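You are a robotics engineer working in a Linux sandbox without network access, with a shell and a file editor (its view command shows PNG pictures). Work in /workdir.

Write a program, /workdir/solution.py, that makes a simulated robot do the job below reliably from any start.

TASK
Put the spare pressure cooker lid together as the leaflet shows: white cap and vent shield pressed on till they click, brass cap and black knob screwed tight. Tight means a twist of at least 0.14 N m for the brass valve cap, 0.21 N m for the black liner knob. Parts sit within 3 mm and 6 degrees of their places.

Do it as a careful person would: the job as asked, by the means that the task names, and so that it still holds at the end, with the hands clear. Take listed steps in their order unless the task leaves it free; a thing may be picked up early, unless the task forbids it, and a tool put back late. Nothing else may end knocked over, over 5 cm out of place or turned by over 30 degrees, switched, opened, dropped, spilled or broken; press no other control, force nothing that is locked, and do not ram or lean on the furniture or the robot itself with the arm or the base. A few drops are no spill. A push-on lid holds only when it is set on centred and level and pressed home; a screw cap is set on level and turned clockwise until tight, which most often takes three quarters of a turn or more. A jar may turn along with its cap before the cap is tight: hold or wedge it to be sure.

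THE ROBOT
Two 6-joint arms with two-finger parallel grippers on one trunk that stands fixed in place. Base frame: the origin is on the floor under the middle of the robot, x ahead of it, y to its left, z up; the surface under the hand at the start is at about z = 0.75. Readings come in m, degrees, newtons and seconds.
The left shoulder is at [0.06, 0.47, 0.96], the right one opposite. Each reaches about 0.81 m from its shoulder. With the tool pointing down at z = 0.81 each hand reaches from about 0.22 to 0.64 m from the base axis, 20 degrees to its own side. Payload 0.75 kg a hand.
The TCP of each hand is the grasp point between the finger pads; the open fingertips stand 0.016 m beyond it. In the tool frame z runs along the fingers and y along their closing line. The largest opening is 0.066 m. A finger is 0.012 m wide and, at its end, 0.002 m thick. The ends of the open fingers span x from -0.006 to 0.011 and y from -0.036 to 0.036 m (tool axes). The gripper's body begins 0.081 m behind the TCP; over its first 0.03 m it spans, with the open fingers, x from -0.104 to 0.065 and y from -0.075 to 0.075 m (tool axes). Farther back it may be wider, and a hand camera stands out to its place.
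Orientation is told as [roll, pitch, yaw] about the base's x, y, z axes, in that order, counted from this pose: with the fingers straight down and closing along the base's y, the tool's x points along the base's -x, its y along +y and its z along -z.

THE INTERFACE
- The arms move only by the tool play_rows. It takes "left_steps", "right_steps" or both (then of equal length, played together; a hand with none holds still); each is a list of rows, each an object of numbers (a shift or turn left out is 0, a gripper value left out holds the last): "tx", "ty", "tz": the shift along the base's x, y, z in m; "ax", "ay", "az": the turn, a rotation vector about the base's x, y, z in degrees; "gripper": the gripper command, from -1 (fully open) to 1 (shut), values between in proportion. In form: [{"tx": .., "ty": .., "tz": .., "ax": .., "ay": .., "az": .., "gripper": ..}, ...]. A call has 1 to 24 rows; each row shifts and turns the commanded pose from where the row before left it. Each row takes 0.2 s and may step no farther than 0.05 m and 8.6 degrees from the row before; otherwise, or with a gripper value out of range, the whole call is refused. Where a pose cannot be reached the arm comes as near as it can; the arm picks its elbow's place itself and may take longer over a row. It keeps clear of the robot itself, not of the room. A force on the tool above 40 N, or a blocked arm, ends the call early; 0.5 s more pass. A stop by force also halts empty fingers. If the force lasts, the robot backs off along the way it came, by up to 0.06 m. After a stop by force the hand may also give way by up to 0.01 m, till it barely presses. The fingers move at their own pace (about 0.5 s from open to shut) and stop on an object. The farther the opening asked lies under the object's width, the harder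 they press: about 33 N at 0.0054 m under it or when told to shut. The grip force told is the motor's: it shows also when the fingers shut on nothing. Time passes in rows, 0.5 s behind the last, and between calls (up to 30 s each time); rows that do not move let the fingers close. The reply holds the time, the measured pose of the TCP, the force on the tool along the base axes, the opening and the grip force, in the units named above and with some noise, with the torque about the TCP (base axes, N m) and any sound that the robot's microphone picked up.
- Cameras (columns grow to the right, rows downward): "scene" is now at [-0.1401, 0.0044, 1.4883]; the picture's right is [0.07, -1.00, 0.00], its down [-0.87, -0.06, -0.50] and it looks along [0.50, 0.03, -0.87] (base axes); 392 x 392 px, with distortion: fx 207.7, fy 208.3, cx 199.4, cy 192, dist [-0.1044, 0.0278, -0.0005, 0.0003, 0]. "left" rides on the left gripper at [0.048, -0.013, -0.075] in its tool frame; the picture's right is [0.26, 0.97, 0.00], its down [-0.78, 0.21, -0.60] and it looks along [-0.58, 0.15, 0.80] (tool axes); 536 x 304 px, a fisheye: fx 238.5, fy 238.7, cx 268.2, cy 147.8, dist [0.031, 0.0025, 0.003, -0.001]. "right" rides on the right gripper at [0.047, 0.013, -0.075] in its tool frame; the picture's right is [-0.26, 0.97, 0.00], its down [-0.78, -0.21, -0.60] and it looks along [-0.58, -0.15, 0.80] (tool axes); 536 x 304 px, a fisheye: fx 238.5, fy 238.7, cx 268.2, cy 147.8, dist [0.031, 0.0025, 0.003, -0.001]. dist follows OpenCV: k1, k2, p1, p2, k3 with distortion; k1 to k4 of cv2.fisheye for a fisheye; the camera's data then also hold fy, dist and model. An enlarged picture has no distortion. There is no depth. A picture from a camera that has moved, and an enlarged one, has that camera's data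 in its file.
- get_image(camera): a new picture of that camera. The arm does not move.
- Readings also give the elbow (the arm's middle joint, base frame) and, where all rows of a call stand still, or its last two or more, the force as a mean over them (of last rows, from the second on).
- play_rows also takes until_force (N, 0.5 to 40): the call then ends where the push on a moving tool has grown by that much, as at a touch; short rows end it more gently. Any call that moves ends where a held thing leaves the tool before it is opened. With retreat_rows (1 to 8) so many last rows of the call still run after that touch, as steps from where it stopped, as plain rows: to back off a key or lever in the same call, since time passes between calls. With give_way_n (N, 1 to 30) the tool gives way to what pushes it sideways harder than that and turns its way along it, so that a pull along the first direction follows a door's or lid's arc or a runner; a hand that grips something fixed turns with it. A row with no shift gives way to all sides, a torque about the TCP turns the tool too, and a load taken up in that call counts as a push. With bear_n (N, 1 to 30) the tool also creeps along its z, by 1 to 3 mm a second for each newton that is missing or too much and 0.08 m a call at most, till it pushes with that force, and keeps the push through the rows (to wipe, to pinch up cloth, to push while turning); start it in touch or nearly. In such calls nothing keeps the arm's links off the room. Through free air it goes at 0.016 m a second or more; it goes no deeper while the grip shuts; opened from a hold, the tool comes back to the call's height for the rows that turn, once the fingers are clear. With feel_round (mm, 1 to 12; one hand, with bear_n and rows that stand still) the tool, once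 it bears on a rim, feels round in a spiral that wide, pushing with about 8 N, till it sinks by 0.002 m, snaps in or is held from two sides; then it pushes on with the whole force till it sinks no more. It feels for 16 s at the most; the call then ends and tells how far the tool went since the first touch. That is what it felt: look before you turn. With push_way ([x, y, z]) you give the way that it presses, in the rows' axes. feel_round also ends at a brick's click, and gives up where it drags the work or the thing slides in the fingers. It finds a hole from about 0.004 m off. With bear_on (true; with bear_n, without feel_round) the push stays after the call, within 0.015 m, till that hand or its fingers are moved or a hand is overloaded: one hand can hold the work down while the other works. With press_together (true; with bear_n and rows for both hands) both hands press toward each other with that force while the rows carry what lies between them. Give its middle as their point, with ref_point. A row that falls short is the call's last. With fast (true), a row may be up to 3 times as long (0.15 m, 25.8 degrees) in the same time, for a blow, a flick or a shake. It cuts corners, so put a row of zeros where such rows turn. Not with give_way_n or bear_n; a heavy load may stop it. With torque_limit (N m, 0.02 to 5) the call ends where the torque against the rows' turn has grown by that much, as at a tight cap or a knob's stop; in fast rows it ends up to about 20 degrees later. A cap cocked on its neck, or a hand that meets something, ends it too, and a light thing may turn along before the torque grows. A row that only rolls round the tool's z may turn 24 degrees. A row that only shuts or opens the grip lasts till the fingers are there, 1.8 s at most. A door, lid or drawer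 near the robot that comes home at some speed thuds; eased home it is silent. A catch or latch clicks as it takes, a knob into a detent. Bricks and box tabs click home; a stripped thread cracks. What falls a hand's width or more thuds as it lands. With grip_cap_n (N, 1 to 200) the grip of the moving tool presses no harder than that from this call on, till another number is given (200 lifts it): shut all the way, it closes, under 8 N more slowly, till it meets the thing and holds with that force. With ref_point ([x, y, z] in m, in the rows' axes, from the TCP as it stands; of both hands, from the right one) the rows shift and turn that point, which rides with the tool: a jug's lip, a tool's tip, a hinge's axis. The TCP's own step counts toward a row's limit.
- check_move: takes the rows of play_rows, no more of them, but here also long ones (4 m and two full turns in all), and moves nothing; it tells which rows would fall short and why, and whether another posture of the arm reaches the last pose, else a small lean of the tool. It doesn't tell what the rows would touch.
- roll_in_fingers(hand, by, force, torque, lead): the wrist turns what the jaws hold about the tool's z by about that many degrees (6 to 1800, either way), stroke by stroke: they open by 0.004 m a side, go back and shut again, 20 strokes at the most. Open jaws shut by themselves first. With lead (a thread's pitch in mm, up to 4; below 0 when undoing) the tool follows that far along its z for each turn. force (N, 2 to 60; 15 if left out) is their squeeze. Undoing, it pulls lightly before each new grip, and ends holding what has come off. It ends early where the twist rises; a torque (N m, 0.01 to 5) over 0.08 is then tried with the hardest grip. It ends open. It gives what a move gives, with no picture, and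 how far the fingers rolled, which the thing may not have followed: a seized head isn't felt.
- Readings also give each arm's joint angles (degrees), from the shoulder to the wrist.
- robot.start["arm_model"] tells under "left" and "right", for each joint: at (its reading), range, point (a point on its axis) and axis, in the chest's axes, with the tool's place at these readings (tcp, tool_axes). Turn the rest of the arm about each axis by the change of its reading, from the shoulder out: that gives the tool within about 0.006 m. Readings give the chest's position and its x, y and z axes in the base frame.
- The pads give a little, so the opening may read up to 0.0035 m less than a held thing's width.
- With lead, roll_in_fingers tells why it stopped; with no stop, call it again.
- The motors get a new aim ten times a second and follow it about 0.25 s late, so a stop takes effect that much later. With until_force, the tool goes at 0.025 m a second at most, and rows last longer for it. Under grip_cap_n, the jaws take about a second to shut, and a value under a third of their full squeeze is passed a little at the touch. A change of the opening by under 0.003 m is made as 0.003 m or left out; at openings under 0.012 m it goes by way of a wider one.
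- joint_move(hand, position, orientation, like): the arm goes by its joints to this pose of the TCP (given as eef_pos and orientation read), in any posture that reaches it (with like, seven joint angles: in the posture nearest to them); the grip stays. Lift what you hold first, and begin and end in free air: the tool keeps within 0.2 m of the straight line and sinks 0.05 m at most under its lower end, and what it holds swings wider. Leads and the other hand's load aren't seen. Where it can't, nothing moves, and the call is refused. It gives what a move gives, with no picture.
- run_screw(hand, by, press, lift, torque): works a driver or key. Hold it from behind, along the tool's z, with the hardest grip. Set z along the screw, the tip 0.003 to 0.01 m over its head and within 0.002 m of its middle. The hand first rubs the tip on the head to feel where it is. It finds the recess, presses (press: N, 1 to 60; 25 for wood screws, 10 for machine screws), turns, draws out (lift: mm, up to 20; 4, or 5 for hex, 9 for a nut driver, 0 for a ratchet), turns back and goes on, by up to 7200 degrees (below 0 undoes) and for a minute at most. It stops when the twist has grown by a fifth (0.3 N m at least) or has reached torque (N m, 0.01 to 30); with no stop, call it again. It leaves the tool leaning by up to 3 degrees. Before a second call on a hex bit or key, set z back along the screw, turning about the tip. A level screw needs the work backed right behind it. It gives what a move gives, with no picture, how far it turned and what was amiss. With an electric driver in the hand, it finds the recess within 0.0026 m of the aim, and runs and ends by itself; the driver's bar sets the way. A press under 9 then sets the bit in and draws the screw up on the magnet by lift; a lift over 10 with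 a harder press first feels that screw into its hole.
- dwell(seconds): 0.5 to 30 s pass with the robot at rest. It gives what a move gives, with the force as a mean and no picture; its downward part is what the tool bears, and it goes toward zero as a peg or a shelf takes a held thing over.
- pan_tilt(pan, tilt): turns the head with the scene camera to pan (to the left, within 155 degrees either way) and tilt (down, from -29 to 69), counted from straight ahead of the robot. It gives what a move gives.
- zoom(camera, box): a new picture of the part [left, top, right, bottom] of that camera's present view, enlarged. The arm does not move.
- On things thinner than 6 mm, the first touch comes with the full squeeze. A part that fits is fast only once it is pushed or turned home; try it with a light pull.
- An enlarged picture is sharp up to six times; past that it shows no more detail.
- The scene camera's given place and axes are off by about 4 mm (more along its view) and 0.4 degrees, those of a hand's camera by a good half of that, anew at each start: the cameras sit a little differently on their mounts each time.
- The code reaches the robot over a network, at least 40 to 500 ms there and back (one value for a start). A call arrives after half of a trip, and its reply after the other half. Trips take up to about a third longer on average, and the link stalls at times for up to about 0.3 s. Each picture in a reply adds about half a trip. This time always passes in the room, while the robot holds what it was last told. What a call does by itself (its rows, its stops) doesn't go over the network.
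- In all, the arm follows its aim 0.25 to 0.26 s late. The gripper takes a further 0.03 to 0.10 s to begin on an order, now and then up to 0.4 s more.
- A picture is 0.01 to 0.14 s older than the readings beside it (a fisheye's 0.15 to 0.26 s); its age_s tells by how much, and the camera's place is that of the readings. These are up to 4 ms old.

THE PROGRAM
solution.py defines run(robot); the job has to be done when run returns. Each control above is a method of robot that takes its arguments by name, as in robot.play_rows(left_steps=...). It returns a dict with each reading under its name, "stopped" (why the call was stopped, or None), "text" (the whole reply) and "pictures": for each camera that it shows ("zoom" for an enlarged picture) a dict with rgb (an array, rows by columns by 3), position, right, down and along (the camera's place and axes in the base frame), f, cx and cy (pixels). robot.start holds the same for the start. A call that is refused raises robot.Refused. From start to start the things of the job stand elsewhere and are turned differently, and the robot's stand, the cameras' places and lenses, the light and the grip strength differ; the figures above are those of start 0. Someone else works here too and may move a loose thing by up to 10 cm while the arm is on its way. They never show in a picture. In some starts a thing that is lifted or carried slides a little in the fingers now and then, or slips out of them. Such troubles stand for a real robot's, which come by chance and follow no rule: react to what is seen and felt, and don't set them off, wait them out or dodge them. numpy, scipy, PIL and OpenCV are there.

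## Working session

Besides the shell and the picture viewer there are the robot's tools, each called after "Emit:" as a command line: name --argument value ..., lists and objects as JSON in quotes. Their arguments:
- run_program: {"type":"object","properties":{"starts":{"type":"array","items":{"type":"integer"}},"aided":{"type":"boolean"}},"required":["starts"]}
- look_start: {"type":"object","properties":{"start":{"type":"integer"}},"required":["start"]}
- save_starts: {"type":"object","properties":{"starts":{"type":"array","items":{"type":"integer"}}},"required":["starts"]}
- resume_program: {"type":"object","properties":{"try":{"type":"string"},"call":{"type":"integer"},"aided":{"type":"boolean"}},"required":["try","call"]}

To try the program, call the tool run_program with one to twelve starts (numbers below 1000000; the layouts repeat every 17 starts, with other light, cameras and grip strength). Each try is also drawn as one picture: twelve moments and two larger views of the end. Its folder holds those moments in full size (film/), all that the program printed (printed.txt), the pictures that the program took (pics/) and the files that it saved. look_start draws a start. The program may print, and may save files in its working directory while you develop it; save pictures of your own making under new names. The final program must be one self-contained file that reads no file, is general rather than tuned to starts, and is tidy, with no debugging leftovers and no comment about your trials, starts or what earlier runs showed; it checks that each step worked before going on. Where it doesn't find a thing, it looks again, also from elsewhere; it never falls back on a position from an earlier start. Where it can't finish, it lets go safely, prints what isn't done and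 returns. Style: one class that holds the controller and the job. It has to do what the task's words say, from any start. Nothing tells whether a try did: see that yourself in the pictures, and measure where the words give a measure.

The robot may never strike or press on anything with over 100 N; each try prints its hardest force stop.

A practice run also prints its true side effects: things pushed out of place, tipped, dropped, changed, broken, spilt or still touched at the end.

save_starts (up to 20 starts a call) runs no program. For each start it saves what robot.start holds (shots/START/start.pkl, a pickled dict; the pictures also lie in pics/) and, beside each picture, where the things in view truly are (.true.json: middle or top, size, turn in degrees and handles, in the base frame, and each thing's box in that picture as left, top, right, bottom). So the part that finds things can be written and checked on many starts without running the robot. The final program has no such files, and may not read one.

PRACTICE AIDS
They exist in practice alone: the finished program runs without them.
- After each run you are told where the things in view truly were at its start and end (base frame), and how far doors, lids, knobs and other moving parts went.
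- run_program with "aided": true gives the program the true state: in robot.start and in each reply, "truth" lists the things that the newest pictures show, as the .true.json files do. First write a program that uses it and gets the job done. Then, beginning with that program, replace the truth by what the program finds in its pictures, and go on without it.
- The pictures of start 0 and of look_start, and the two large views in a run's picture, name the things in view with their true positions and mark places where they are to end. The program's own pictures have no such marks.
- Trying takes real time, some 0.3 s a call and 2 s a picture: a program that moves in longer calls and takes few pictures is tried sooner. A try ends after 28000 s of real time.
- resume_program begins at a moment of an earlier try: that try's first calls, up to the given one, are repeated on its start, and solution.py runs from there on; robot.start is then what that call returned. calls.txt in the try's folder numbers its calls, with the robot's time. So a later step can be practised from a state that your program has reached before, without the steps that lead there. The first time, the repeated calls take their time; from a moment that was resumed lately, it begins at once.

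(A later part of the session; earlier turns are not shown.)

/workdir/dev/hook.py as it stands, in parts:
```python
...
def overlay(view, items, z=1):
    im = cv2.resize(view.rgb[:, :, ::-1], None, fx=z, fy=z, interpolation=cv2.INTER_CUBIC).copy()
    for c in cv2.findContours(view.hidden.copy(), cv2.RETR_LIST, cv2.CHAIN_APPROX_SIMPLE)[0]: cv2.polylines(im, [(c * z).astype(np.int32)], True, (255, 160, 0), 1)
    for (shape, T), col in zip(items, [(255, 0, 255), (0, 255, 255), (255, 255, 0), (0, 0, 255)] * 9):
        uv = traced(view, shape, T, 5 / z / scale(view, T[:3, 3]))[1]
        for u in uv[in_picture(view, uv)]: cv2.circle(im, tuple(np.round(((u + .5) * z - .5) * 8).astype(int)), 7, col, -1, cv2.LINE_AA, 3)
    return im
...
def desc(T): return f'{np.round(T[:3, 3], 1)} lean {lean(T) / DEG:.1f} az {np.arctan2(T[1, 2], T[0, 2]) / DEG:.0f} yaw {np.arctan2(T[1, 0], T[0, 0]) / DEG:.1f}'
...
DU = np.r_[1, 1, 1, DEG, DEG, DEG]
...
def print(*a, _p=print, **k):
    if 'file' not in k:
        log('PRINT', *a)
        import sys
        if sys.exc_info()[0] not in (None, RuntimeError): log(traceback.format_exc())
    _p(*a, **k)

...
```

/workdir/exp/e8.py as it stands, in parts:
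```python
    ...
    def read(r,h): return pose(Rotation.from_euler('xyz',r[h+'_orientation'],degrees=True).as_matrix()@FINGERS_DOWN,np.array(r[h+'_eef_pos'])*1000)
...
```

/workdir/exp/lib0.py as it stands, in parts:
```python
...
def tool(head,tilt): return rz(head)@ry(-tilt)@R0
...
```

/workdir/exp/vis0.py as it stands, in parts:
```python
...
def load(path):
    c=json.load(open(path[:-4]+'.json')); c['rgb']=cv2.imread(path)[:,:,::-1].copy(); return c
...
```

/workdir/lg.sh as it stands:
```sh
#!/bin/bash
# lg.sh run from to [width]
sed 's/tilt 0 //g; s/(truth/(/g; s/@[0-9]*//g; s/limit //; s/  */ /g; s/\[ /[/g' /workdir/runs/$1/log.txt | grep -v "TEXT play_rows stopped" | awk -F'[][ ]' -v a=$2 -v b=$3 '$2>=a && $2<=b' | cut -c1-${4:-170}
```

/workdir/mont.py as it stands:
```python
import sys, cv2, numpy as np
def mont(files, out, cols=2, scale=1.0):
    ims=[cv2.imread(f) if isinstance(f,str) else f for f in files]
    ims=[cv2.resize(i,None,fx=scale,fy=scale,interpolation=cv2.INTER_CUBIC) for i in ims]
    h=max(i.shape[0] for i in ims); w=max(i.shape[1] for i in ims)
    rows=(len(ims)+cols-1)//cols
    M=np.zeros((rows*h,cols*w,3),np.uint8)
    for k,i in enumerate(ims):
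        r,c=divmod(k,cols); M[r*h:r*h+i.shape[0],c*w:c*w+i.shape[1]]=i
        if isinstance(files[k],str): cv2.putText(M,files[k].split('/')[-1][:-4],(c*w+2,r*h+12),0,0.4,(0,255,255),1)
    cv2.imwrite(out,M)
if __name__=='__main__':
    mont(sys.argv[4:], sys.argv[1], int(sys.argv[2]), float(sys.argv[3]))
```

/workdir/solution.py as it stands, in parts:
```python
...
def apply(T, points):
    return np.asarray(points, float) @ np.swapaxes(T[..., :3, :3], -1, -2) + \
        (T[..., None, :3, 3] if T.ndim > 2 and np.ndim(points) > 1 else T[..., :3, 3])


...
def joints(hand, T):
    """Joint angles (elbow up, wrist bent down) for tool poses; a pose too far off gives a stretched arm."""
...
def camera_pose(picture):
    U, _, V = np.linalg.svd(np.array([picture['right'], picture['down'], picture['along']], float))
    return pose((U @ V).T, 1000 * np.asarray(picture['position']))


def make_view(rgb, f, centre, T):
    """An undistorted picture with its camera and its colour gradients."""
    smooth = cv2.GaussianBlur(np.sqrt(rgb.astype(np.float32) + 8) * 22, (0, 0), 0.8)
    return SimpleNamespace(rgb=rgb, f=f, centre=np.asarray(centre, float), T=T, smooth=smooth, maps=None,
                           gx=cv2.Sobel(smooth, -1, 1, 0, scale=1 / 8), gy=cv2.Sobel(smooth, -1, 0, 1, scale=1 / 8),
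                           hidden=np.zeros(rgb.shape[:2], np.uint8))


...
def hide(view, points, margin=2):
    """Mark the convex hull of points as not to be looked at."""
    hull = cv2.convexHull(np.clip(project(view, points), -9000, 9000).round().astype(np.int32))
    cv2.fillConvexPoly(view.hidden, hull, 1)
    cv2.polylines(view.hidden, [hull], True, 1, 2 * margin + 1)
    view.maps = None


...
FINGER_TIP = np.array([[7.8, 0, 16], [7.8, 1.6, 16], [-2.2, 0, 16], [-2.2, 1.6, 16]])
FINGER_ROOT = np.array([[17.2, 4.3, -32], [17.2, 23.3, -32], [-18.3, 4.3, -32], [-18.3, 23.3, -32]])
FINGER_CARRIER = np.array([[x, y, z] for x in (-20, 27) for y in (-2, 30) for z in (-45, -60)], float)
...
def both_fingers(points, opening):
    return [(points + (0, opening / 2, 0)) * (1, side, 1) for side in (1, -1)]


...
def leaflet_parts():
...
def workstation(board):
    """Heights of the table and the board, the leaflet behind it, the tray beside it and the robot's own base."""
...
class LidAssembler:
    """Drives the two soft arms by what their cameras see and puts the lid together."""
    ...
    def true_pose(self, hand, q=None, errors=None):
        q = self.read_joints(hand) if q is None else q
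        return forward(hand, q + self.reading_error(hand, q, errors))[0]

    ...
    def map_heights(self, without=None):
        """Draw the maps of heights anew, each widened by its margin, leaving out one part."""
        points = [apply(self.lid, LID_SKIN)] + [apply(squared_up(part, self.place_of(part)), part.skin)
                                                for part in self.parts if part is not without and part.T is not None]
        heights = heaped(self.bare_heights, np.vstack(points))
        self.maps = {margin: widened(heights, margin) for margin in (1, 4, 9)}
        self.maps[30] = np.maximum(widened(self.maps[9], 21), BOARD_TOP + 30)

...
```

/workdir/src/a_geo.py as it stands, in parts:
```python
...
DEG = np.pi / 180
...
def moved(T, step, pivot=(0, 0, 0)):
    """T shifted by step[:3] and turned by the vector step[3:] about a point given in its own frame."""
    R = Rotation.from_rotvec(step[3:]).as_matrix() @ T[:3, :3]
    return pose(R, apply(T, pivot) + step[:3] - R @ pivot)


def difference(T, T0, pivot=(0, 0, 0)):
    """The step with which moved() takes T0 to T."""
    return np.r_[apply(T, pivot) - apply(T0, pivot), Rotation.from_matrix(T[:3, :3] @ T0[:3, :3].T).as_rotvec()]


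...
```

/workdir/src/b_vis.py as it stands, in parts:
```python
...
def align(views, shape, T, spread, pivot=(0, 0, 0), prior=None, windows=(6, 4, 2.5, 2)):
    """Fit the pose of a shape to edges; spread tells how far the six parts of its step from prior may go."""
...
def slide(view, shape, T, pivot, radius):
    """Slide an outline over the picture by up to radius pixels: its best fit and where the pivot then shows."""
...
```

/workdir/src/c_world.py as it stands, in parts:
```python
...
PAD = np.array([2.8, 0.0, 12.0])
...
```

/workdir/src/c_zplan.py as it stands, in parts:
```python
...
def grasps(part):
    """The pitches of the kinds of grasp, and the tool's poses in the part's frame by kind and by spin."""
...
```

```bash
cd /workdir/runs/031_start7 && python3 ../../mont.py /workdir/tmp/m.jpg 2 0.62 v0504_held.jpg v0509_held.jpg v0517_held.jpg v0565_held.jpg v0569_held.jpg v0652_held.jpg v0663_held.jpg v0667_held.jpg; /workdir/lg.sh 031_start21 783 880 | grep -v "settle\|fingers\|lidfit\|SITS sealing ring inf"
```

```text
[783 1304s] SITS vent shield 0.3 score 0.79 col 1.00 [0.1 0.1 0.3 0.5 0.2 0. ] ( [564. 112. 811.] yaw -19.0 ) ( [532. 69. 797.] yaw -90.0 )
[783 1304s] FITTED vent shield real 1778
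[785 1309s] inspect sealing ring True [566.9 381.1 772.8] lean 0.5 ( [573. 381. 772.] yaw -168.0 )
[785 1309s] PLAN sealing ring left last pitch 20 q pick [4. 43. 80. -17. 42. 45.] put [-35. 40. 78. 13. 45. -36.] [527.6 69.2 801.5] lean 0.5 az 89 yaw 22.7
[790 1314s] loose 0.59 [0.37 -0.37 -0.43 -0.43 0.03 0.06]
[793 1317s] loose 0.59 [0.76 0.45 0.11 0.02 -0.07 0.01]
[801 1326s] held 0.48 [-0.09 1.78 -3.91 0.76 2.6 1.66]
[801 1326s] RECOVER
[809 1340s] held 0.53 [-6.5 0.76 -19.42 3.18 15.16 -1.05]
[813 1348s] held 0.59 [-1.65 0.42 5.39 -1. 0.67 1.25]
[817 1355s] held 0.67 [0.59 -0.26 1.84 -0.5 -0.62 -0.38]
[819 1359s] lower to 0.0 push 0 -> 1.1 [0.4 -0.8 1.1 -0.1 -0.1 0.2] F [-2.8 7.6 4.1] M [-0.21 0.01 -0.04]
[820 1360s] lower to -2.0 push 0 -> 0.5 [0.3 -1.3 0.5 -0. -0.4 -0.1] F [-2.2 5.3 5.7] M [0.04 0.31 -0.06]
[821 1362s] released ( [277. -121. 760.] yaw -170.0 )
[831 1386s] inspect sealing ring True [273.1 -121.1 760.4] lean 0.5 ( [277. -121. 760.] yaw -170.0 )
[831 1386s] PLAN sealing ring left last pitch 20 q pick [-68. 46. 77. 20. 46. -58.] put [-35. 40. 77. 12. 46. -35.] [525.4 68.6 801.9] lean 0.6 az 15 yaw 14.6
[836 1392s] loose 0.58 [0.84 -0.07 1.31 0.58 -0.11 -0.13]
[839 1394s] loose 0.58 [-0.56 0.26 0.82 0.2 0.2 -0.01]
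[844 1400s] held 0.57 [-0.38 -1.02 2.25 -0.18 -1.98 -1.52]
[849 1408s] held 0.56 [-0.92 -0.26 -1.53 -0.26 1.6 -0.61]
[856 1413s] held 0.59 [-0.13 0.01 -0.35 -0.48 -0.31 0.08]
[867 1426s] lower to 7.0 push 0 -> 7.3 [0.3 0.6 7.3 -0. -0.1 0.1] F [1.2 0.1 1.9] M [0.19 0.22 0.07]
[868 1427s] lower to 4.5 push 0 -> 4.5 [0.5 0.4 4.5 0.1 -0.1 0.1] F [-2.8 2.2 0.5] M [-0.16 -0.08 -0.02]
[869 1429s] lower to 2.0 push 0 -> 2.5 [-1.5 0. 2.5 0.1 0.2 -0.4] F [-4.2 3.3 0.9] M [0.1 -0.12 -0.03]
[870 1430s] lower to -0.5 push 0 -> 1.2 [-0.2 -0.7 1.2 -0.1 -0. -0. ] F [-6.9 5.9 2.6] M [-0.17 -0.16 -0.03]
[871 1432s] lower to -3.0 push 0 -> 0.9 [-0.2 -1.1 0.9 0.1 -0.3 -0.4] F [-0.2 0.6 4.6] M [0.11 0.29 0.02]
[872 1433s] lower to -5.5 push 0 -> 0.6 [-0.3 -1.6 0.6 0.2 -0.5 -0.7] F [-3.9 2.5 8.5] M [0.02 0.24 -0.12]
[873 1434s] released ( [531. 68. 808.] yaw -147.0 )
[876 1440s] SITS sealing ring 0.4 score 0.55 col 1.00 [-0.4 -0.2 0.4 -0.4 0.4 0. ] ( [531. 68. 808.] yaw -147.0 ) ( [532. 69. 797.] yaw -90.0 )
[876 1440s] FITTED sealing ring real 1974
[880 1451s] inspect liner plate True [629.6 -222.3 773.6] lean 0.4 ( [634. -225. 771.] yaw -103.0 )
[880 1451s] PLAN liner plate right stage pitch 30 q pick [29. 51. 68. -27. 39. 53.] put [76. 42. 89. -41. 45. 97.] [275. -0. 750.] lean 0.0 az 22 yaw 0.0
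```

View /workdir/tmp/m.jpg

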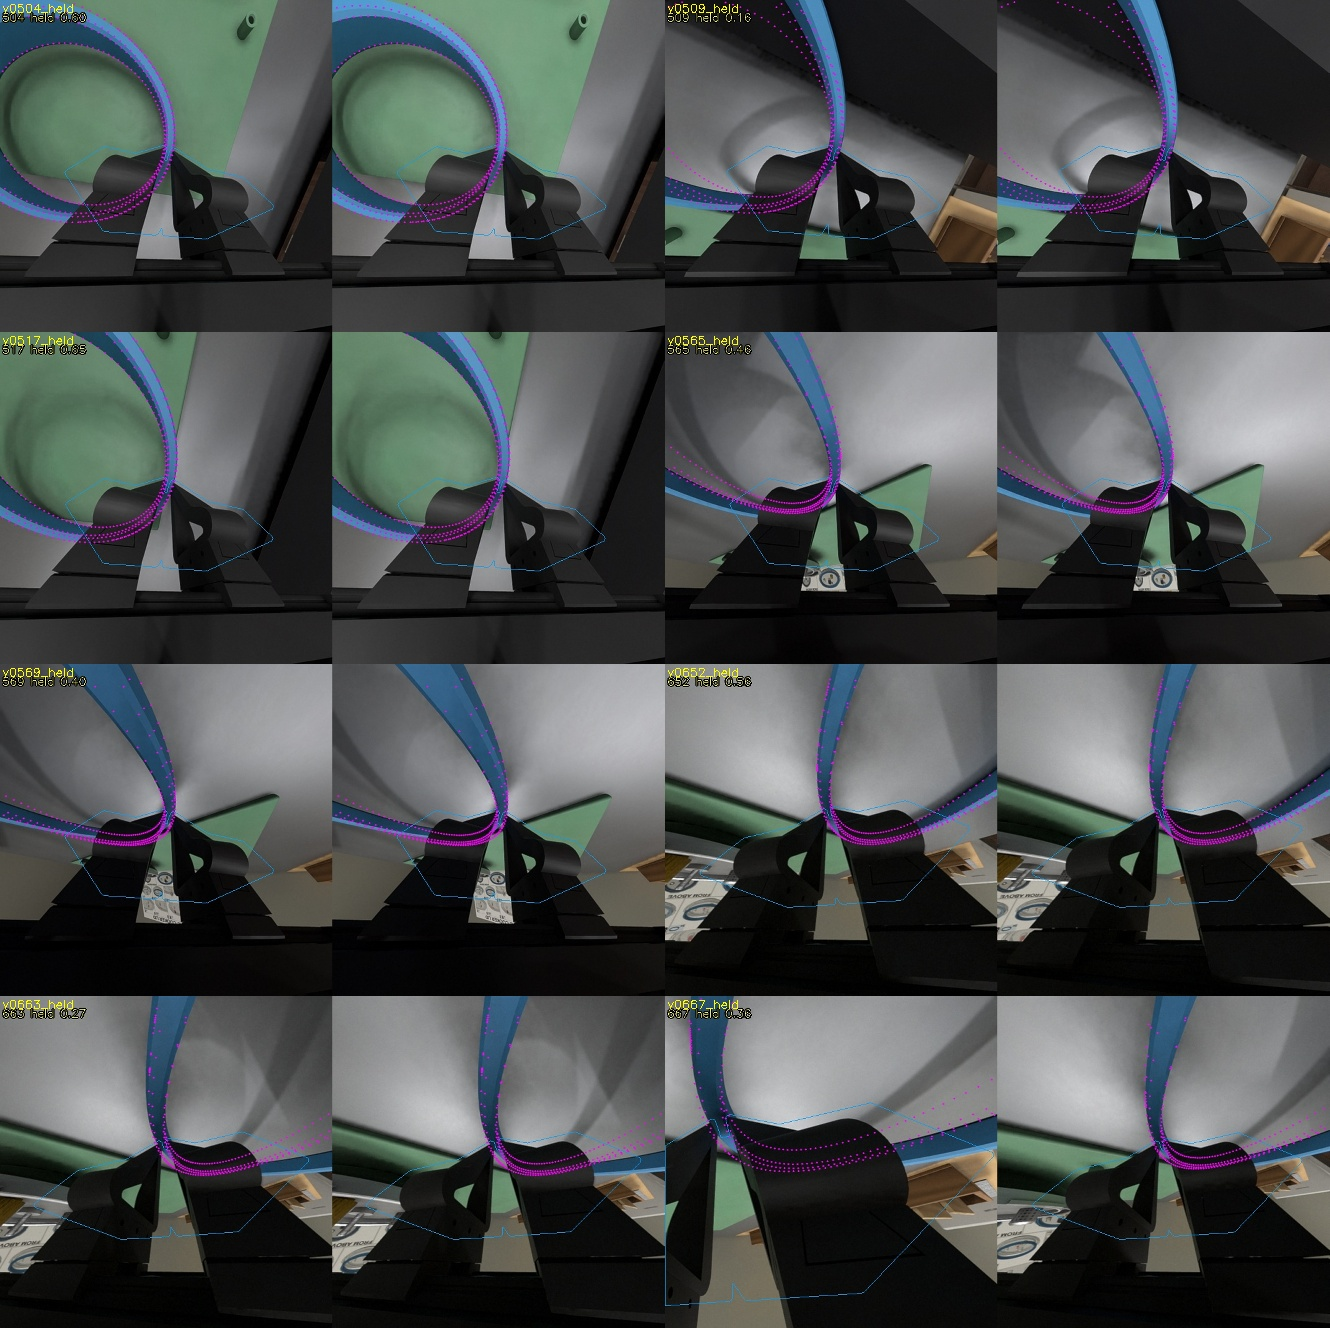

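```bash
cd /workdir && ls runs/031_start7/pics | sed -n '1,6p;230,240p'; ls runs/031_start7/*.pkl; grep -n "^50[2-9]\|^66[1-3]" runs/031_start7/calls.txt | cut -c1-200; ./lg.sh 031_start7 485 670 | grep fingers | head -8; ./lg.sh 031_start7 82 190 | grep -v "settle\|lidfit\|SITS" | cut -c1-150; ls dev; head -c 700 $(ls runs/031_start7/pics/*zoom*.json | tail -1)
```

```text
000_left.json
000_left.png
000_right.json
000_right.png
000_scene.json
000_scene.png
507_zoom.png
533_zoom.json
533_zoom.png
537_zoom.json
537_zoom.png
543_zoom.json
543_zoom.png
544_zoom.json
544_zoom.png
546_zoom.json
546_zoom.png
runs/031_start7/state186.pkl
runs/031_start7/state251.pkl
runs/031_start7/state288.pkl
runs/031_start7/state433.pkl
runs/031_start7/state485.pkl
runs/031_start7/state82.pkl
502:502 947.4 s play_rows
503:503 947.5 s zoom
504:504 947.7 s zoom
505:505 953.5 s play_rows
506:506 955.9 s play_rows
507:507 956.8 s joint_move
508:508 956.9 s zoom
509:509 957.1 s zoom
661:661 1248.9 s joint_move
662:662 1249.0 s zoom
663:663 1249.2 s zoom
[490 929s] fingers 26.3 -> 28.0 F 0.1
[501 945s] fingers 0.0 -> 10.1 F 33.0
[509 957s] PRINT sealing ring: the sealing ring does not show between the fingers
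[526 986s] fingers 26.3 -> 25.9 F 0.1
[544 1037s] fingers 26.3 -> 25.9 F 0.0
[557 1054s] fingers 0.0 -> 9.9 F 32.9
[569 1075s] PRINT sealing ring: the sealing ring sits badly in the fingers
[588 1106s] fingers 26.3 -> 25.9 F 0.0
[82 185s] inspect red float True [530.3 22.4 772.8] lean 179.0 ( [528. 16. 774.] tilt 180 yaw 156.0 )
[82 185s] SURVEYED real 173
[89 204s] inspect red float True [530.2 18. 773.5] lean 179.2 ( [528. 16. 774.] tilt 180 yaw 156.0 )
[89 204s] PLAN red float left stage pitch -125 q pick [-51. 52. 81. 102. 24. -120.] put [-63. 40. 97. 31. 67. 38.] [314. 169.6 756.2] lean 90.0 az 60 
[90 206s] fingers 20.4 -> 20.6 F 0.0
[94 214s] loose 0.69 [1.39 0.87 1.16 0.28 0. 0.04]
[96 217s] loose 0.64 [-0.64 0.25 -0.18 0.01 0.01 -0. ]
[100 223s] fingers 0.0 -> 10.9 F 32.8
[102 225s] held 0.79 [-1.02 0.28 -0.7 -0.05 0.13 -0.05]
[106 234s] held 0.88 [-0.04 0.13 0.35 -0.03 0.85 -0.01]
[108 238s] lower to 0.0 push 0 -> 0.2 [-0.4 0.3 0.2 0. -0.2 0.2] F [1.2 -4.3 6.4] M [0.26 0.06 0.14]
[109 239s] lower to -2.0 push 0 -> 0.2 [-0.3 0.4 0.2 0.1 -0.2 -0. ] F [-1.7 0.2 8.2] M [0.13 0.03 0.1 ]
[110 241s] fingers 28.4 -> 28.6 F 0.0
[110 241s] released ( [323. 176. 756.] tilt 90 yaw -30.0 )
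[114 255s] inspect red float True [325.4 179.3 756.8] lean 92.2 ( [323. 176. 756.] tilt 90 yaw -30.0 )
[114 255s] PLAN red float left stage pitch 55 q pick [-27. 34. 114. -52. 50. -45.] put [-49. 44. 100. -81. 52. 135.] [255. 0. 750.] lean 0.0 az -99 ya
[115 257s] fingers 28.4 -> 29.0 F 0.0
[118 263s] loose 0.79 [-1.07 -0.76 -1.76 1.7 -0.97 0.96]
[120 266s] loose 0.78 [0.29 0.28 0.39 0.43 -0.25 -0. ]
[132 284s] fingers 0.0 -> 11.0 F 33.0
[134 286s] held 0.79 [-0.02 0.34 -0.19 -0.47 0.14 0.31]
[138 296s] held 0.72 [0.02 -0.02 0.1 0.11 0.04 -0.14]
[140 299s] lower to 0.0 push 0 -> 1.7 [1. -0.5 1.7 -0.2 -0.3 -0.2] F [-2.9 4. 4.1] M [-0.01 0.02 -0.12]
[141 301s] lower to -2.0 push 0 -> 1.3 [1.8 -2. 1.3 -0.2 0.1 0.1] F [-5.3 5.3 7.4] M [0.08 -0.14 0.2 ]
[142 302s] fingers 28.4 -> 28.0 F 0.0
[142 302s] released ( [255. -3. 762.] yaw 116.0 )
[146 314s] inspect red float True [258.5 -0.3 762.1] lean 0.2 ( [255. -3. 762.] yaw 116.0 )
[146 314s] PLAN red float right last pitch 20 q pick [60. 39. 89. 25. 44. -77.] put [29. 40. 77. -10. 45. 28.] [570. -212.4 799.3] lean 0.0 az -161 ya
[147 315s] fingers 28.4 -> 28.0 F 0.1
[153 334s] loose 0.81 [-2.45 1.36 0.51 0.09 0.24 -0. ]
[155 336s] loose 0.79 [-0.12 -0.1 0.03 -0.13 0.03 0. ]
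[159 343s] fingers 0.0 -> 10.9 F 32.5
[161 345s] held 0.78 [-0.33 -0.11 -0.48 0.25 -0.52 -0.1 ]
[165 352s] held 0.73 [0.07 0. -0.08 0.04 0. -0.01]
[168 354s] held 0.68 [0.01 0.01 -0.01 -0.08 0.08 0.03]
[178 368s] lower to 9.7 push 0 -> 10.1 [-0.2 0. 10.1 0. 0. -0.2] F [-2.9 -1. 1.2] M [0.04 -0.09 -0.03]
[179 370s] lower to 7.2 push 0 -> 9.1 [0.2 0.3 9.1 -0.1 -0.1 0. ] F [-1.1 -0.7 2. ] M [-0.05 0.2 -0.03]
[180 371s] lower to 4.7 push 0 -> 6.5 [0.7 0.4 6.5 -0. -0.2 -0.2] F [1.8 1.3 3.3] M [-0.05 0.21 -0.05]
[181 372s] lower to 2.2 push 0 -> 3.8 [-0.1 0.5 3.8 -0. -0.4 -0.4] F [2.4 0.3 2.6] M [-0.02 0.23 -0.03]
[182 374s] lower to -0.3 push 0 -> 1.3 [0.4 0.5 1.3 0. -0.3 -0.1] F [2.2 0.9 2.4] M [-0.07 0.23 -0.05]
[183 375s] lower to -2.8 push 0 -> 0.2 [0.6 0.5 0.2 0.1 -0.3 -0.1] F [-4.9 -0.5 4.2] M [0.05 -0.24 -0.02]
[184 376s] fingers 28.4 -> 29.0 F 0.1
[184 376s] released ( [568. -216. 811.] yaw 33.0 )
[186 379s] FITTED red float real 353
[188 384s] inspect white cap True [346.4 -114.5 760.6] lean 89.7 ( [345. -117. 760.] tilt 90 yaw -115.0 )
[188 384s] PLAN white cap right stage pitch 80 q pick [47. 39. 90. 11. 55. 64.] put [59. 27. 113. -7. 49. -26.] [255. -187.5 760.2] lean 90.0 az 90 ya
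[189 387s] fingers 36.5 -> 37.0 F 0.1
hook.py
plot.py
{"position": [0.2659, 0.1189, 0.8077], "right": [-0.4971, 0.8427, 0.2068], "down": [0.1903, -0.1266, 0.9735], "along": [0.8465, 0.5233, -0.0974], "f": 125.0, "cx": 267.8, "cy": 267.8, "age_s": 0.207}
```

```bash
cd /workdir && cat > dev/off.py <<'E'
import sys, json, pickle, glob, time
src=open('/workdir/solution.py').read()
exec(compile(src,'solution','exec'))
def load_state(run, n=None):
    fs=sorted(glob.glob(f'/workdir/runs/{run}/state*.pkl'), key=lambda f:int(f.split('state')[-1][:-4]))
    if n is not None: fs=[f for f in fs if int(f.split('state')[-1][:-4])<=n]
    j=LidAssembler.__new__(LidAssembler); st,nn,truth=pickle.load(open(fs[-1],'rb')); vars(j).update(st)
    for p, q in zip(j.parts, leaflet_parts()):
        vars(p).update({k: v for k, v in vars(q).items() if k not in vars(p) or k not in ('T', 'fitted', 'fastened', 'leads', 'failed_grasps', 'turned')})
    j.bare_heights=workstation(j.board); j.map_heights(); _S.truth=truth
    return j
def pic(run,n):
    d=json.load(open(f'/workdir/runs/{run}/pics/{n:03d}_zoom.json')); d['rgb']=cv2.imread(f'/workdir/runs/{run}/pics/{n:03d}_zoom.png')[:,:,::-1].copy(); return d
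def tool_view(j,run,n,hand,opening):
    p=pic(run,n); arm=j.arms[hand]
    v=make_view(np.clip(p['rgb']*j.gains[hand],0,255).astype(np.uint8),p['f'],(p['cx'],p['cy']),camera_pose(p))
    v.q=joints(hand,v.T@inv(arm.given_mount)); v.tool=j.true_pose(hand,v.q); v.T=v.tool@arm.mount
    for piece in (np.vstack([FINGER_TIP, FINGER_ROOT]), np.vstack([FINGER_ROOT, FINGER_CARRIER])):
        for finger in both_fingers(piece, opening): hide(v, apply(v.tool, finger), 3)
    return v
E
ls runs/031_start7/pics/*zoom.png | sed 's/.*pics.//; s/_zoom.png//' | sort -n | tr '\n' ' ' | cut -c1-1500
```

```text
011 012 013 014 015 016 017 018 019 020 021 022 023 024 028 031 033 036 038 041 043 046 053 056 058 061 065 068 070 074 079 082 086 088 092 094 097 099 101 104 110 116 118 124 129 138 143 145 161 165 174 182 184 191 195 196 198 199 218 220 224 226 233 237 246 251 254 260 264 265 267 268 287 291 295 297 305 310 311 315 316 326 330 334 336 341 345 346 351 352 375 377 396 405 413 421 429 438 446 456 464 472 479 482 487 489 497 501 502 506 507 533 537 543 544 546 547 552 553 557 558 565 566 569 570 581 583 586 589 593 598 599 601 602 610 611 615 616 619 620 626 627 645 647 650 653 661 662 664 665 670 671 675 676 679 680 687 695 696 698 699 705 706 712 713 716 717 720 721 727 728 731 732 736 737 743 744 747 748 751 752 758 759 762 763 766 767 
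```

```bash
cd /workdir && python3 - <<'E'
p='dev/off.py'; s=open(p).read()
s=s.replace("""def pic(run,n):
""","""def pic(run,n):
    zs=[int(l.split()[0]) for l in open(f'/workdir/runs/{run}/calls.txt') if l.split()[-1]=='zoom']
    ps=sorted(int(f.split('/')[-1][:-9]) for f in glob.glob(f'/workdir/runs/{run}/pics/*_zoom.png'))
    n=ps[zs.index(n)-(len(zs)-len(ps))]
""")
open(p,'w').write(s)
E
cat > tmp/t1.py <<'E'
exec(open('/workdir/dev/off.py').read())
run='031_start7'; j=load_state(run,485); ring=j.parts[5]
ims=[]
for n,hand,pitch in [(504,'left',-30),(509,'left',-30),(517,'left',-30),(560,'left',0),(565,'left',0),(569,'left',0),(652,'right',15),(659,'right',15),(663,'right',15),(667,'right',15)]:
    v=tool_view(j,run,n,hand,10); print(n,v.f,v.centre,v.rgb.shape, end=' '); tool=v.tool; v.T=inv(tool)@v.T
    P,H=grasps(ring); res=[]
    for half in (0,1):
        k=half*len(P)//2+np.abs(P[:len(P)//2]-pitch*DEG).argmin(); known=inv(H[k,0]); pivot=apply(H[k,0],PAD)
        for sw in range(-36,37,4):
          for dr in (-8,0,8):
            for z in (-4,0,4):
                T=moved(known,np.r_[0,0,z,dr*DEG,sw*DEG,0],pivot)
                res.append((slide(v,ring.shape,T,pivot,1)[0],T,known,pivot))
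    res.sort(key=lambda r:-r[0])
    fits=[(align([v],ring.shape,T,[1.5,1,6,8*DEG,25*DEG,4*DEG],pv,windows=(8,5,3,2,2)),kn,pv) for _,T,kn,pv in res[:10]]
    f,kn,pv=max(fits,key=lambda f:f[0].score)
    pad=apply(inv(f.T),PAD)
    print(f'{f.score:.2f}',(difference(f.T,kn,pv)/DU).round(1),'pad r,z',np.hypot(*pad[:2]).round(1),pad[2].round(1),'world',desc(tool@f.T), 'low',apply(tool@f.T,ring.hull)[:,2].min().round())
    ims.append(overlay(v,[(ring.shape,f.T)]))
from mont import mont
mont(ims,'/workdir/tmp/m.jpg',4,0.65)
E
cd /workdir && PYTHONPATH=/workdir python3 tmp/t1.py
```

```text
Traceback (most recent call last):
  File "/workdir/tmp/t1.py", line 1, in <module>
    exec(open('/workdir/dev/off.py').read())
    ~~~~^^^^^^^^^^^^^^^^^^^^^^^^^^^^^^^^^^^^
  File "<string>", line 3, in <module>
  File "solution", line 4, in <module>
    for n,hand,pitch in [(504,'left',-30),(509,'left',-30),(517,'left',-30),(560,'left',0),(565,'left',0),(569,'left',0),(652,'right',15),(659,'right',15),(663,'right',15),(667,'right',15)]:
    ^^^^^^^^^^
ModuleNotFoundError: No module named 'cv2'
```

View /workdir/tmp/m.jpg

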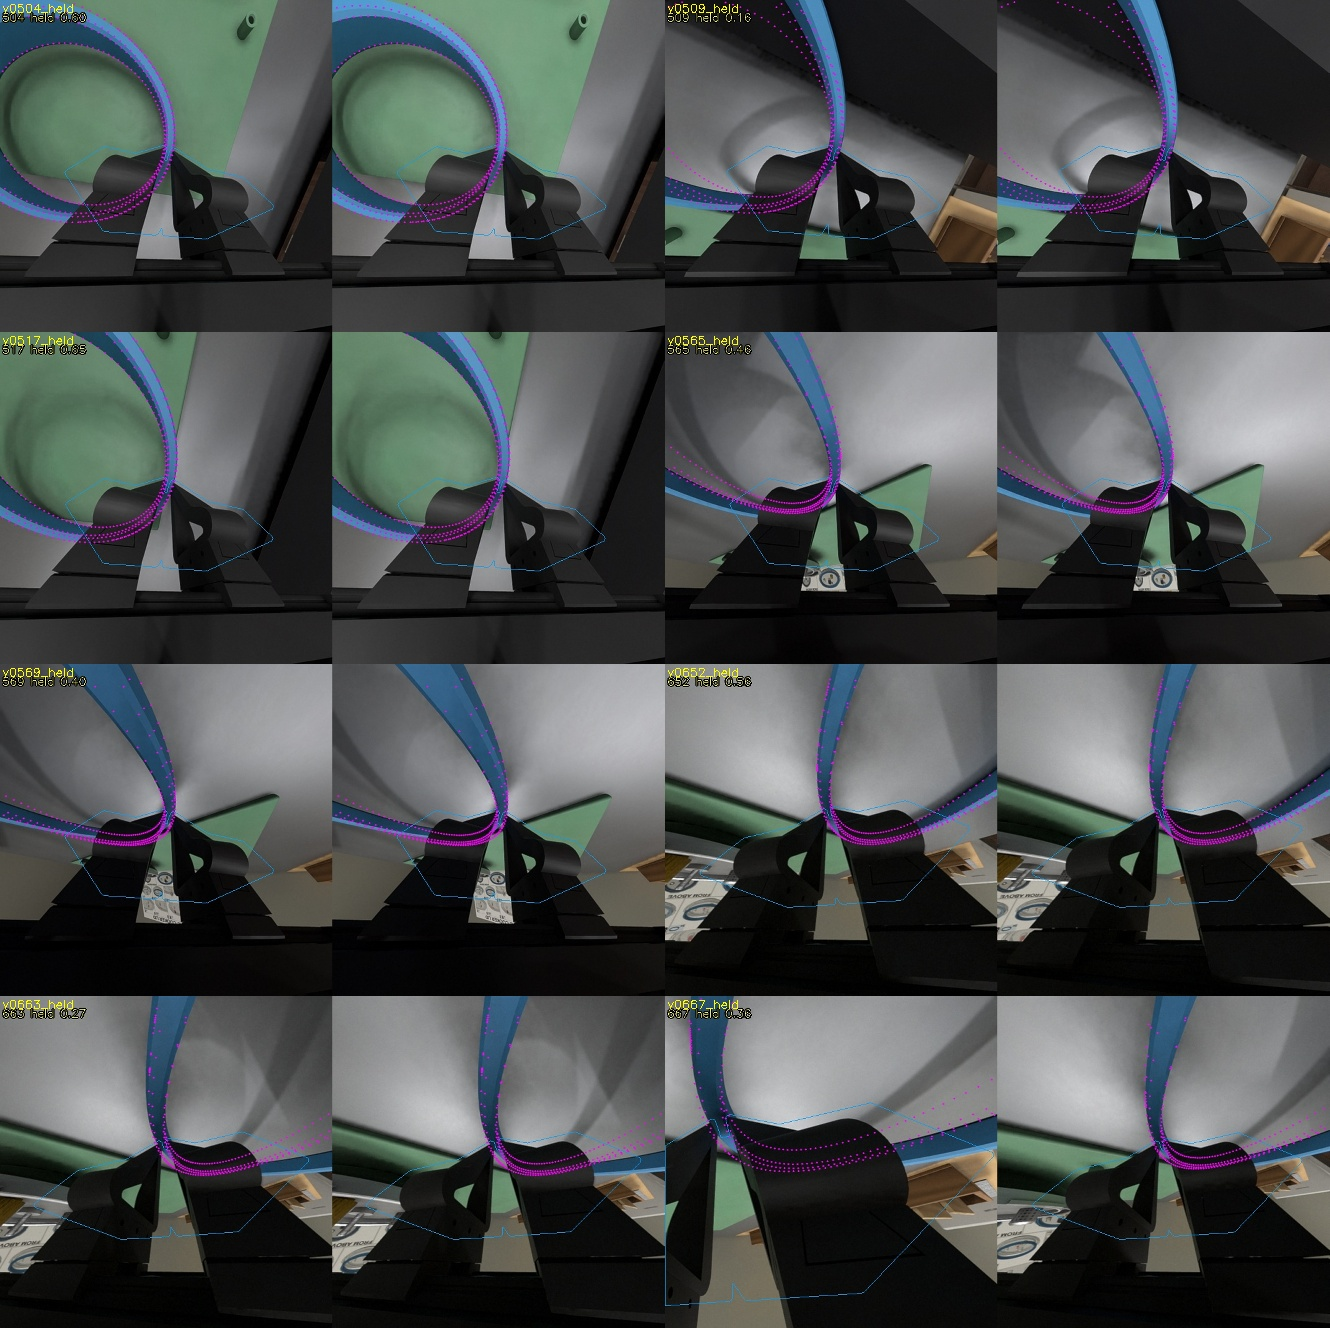

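```bash
cd /workdir && sed -i '1a sys.path.append("/workdir"); from mont import mont' dev/off.py && python3 tmp/t1.py
```

```text
504 125.0 [267.8 267.8] (536, 536, 3) 0.59 [ 0.1  0.2  0.5 -0.3 -0.   1. ] pad r,z 98.8 15.4 world [611.2 184.2 774.8] lean 0.4 az -17 yaw 89.3 low 774.0
509 125.0 [267.8 267.8] (536, 536, 3) 0.11 [  0.1  -0.1  -1.3   8.3 -23.2  -0.6] pad r,z 98.7 14.2 world [251.6 248.7 757.2] lean 24.8 az 171 yaw -166.0 low 713.0
517 125.0 [267.8 267.8] (536, 536, 3) 0.30 [-0.1  0.8  0.1 -8.1 29.2 -1.7] pad r,z 98.2 15.2 world [492.8 159.2 767. ] lean 29.8 az 73 yaw 88.2 low 715.0
560 125.0 [267.8 267.8] (536, 536, 3) 0.45 [-0.1 -0.3 -0.1 -0.3 -0.6 -1. ] pad r,z 99.3 14.9 world [501.8 118.9 773.7] lean 0.5 az -92 yaw 23.8 low 773.0
565 125.0 [267.8 267.8] (536, 536, 3) 0.45 [-0.   0.4  3.2  0.1 16.1 -2. ] pad r,z 98.6 18.0 world [274.1  62.2 764.8] lean 15.5 az -43 yaw -43.9 low 737.0
569 125.0 [267.8 267.8] (536, 536, 3) 0.45 [-0.1 -0.2 -6.9  7.4 32.  -0.6] pad r,z 100.1 9.2 world [269.   64.2 787.6] lean 16.9 az -23 yaw -47.0 low 757.0
652 125.0 [267.8 267.8] (536, 536, 3) 0.46 [ 0.  -0.1  2.  -5.7  1.1 -1.1] pad r,z 98.7 16.9 world [270.9  61.5 770.5] lean 5.0 az -24 yaw -132.8 low 761.0
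659 125.0 [267.8 267.8] (536, 536, 3) 0.50 [ 0.  -0.2  2.6 -5.5 -2.6 -1.3] pad r,z 98.5 17.5 world [278.9  61.  771.7] lean 8.4 az -64 yaw -134.2 low 756.0
663 125.0 [267.8 267.8] (536, 536, 3) 0.17 [ 0.1  0.2  1.6 -8.3 12.8  0. ] pad r,z 99.1 16.5 world [400.7 -79.1 744.1] lean 20.0 az 12 yaw 47.4 low 709.0
667 125.0 [267.8 267.8] (536, 536, 3) 0.44 [ 0.1 -0.1  3.6 -9.5 13.4 -1.7] pad r,z 98.3 18.1 world [276.1 124.  774.4] lean 12.9 az -8 yaw -132.1 low 751.0
```

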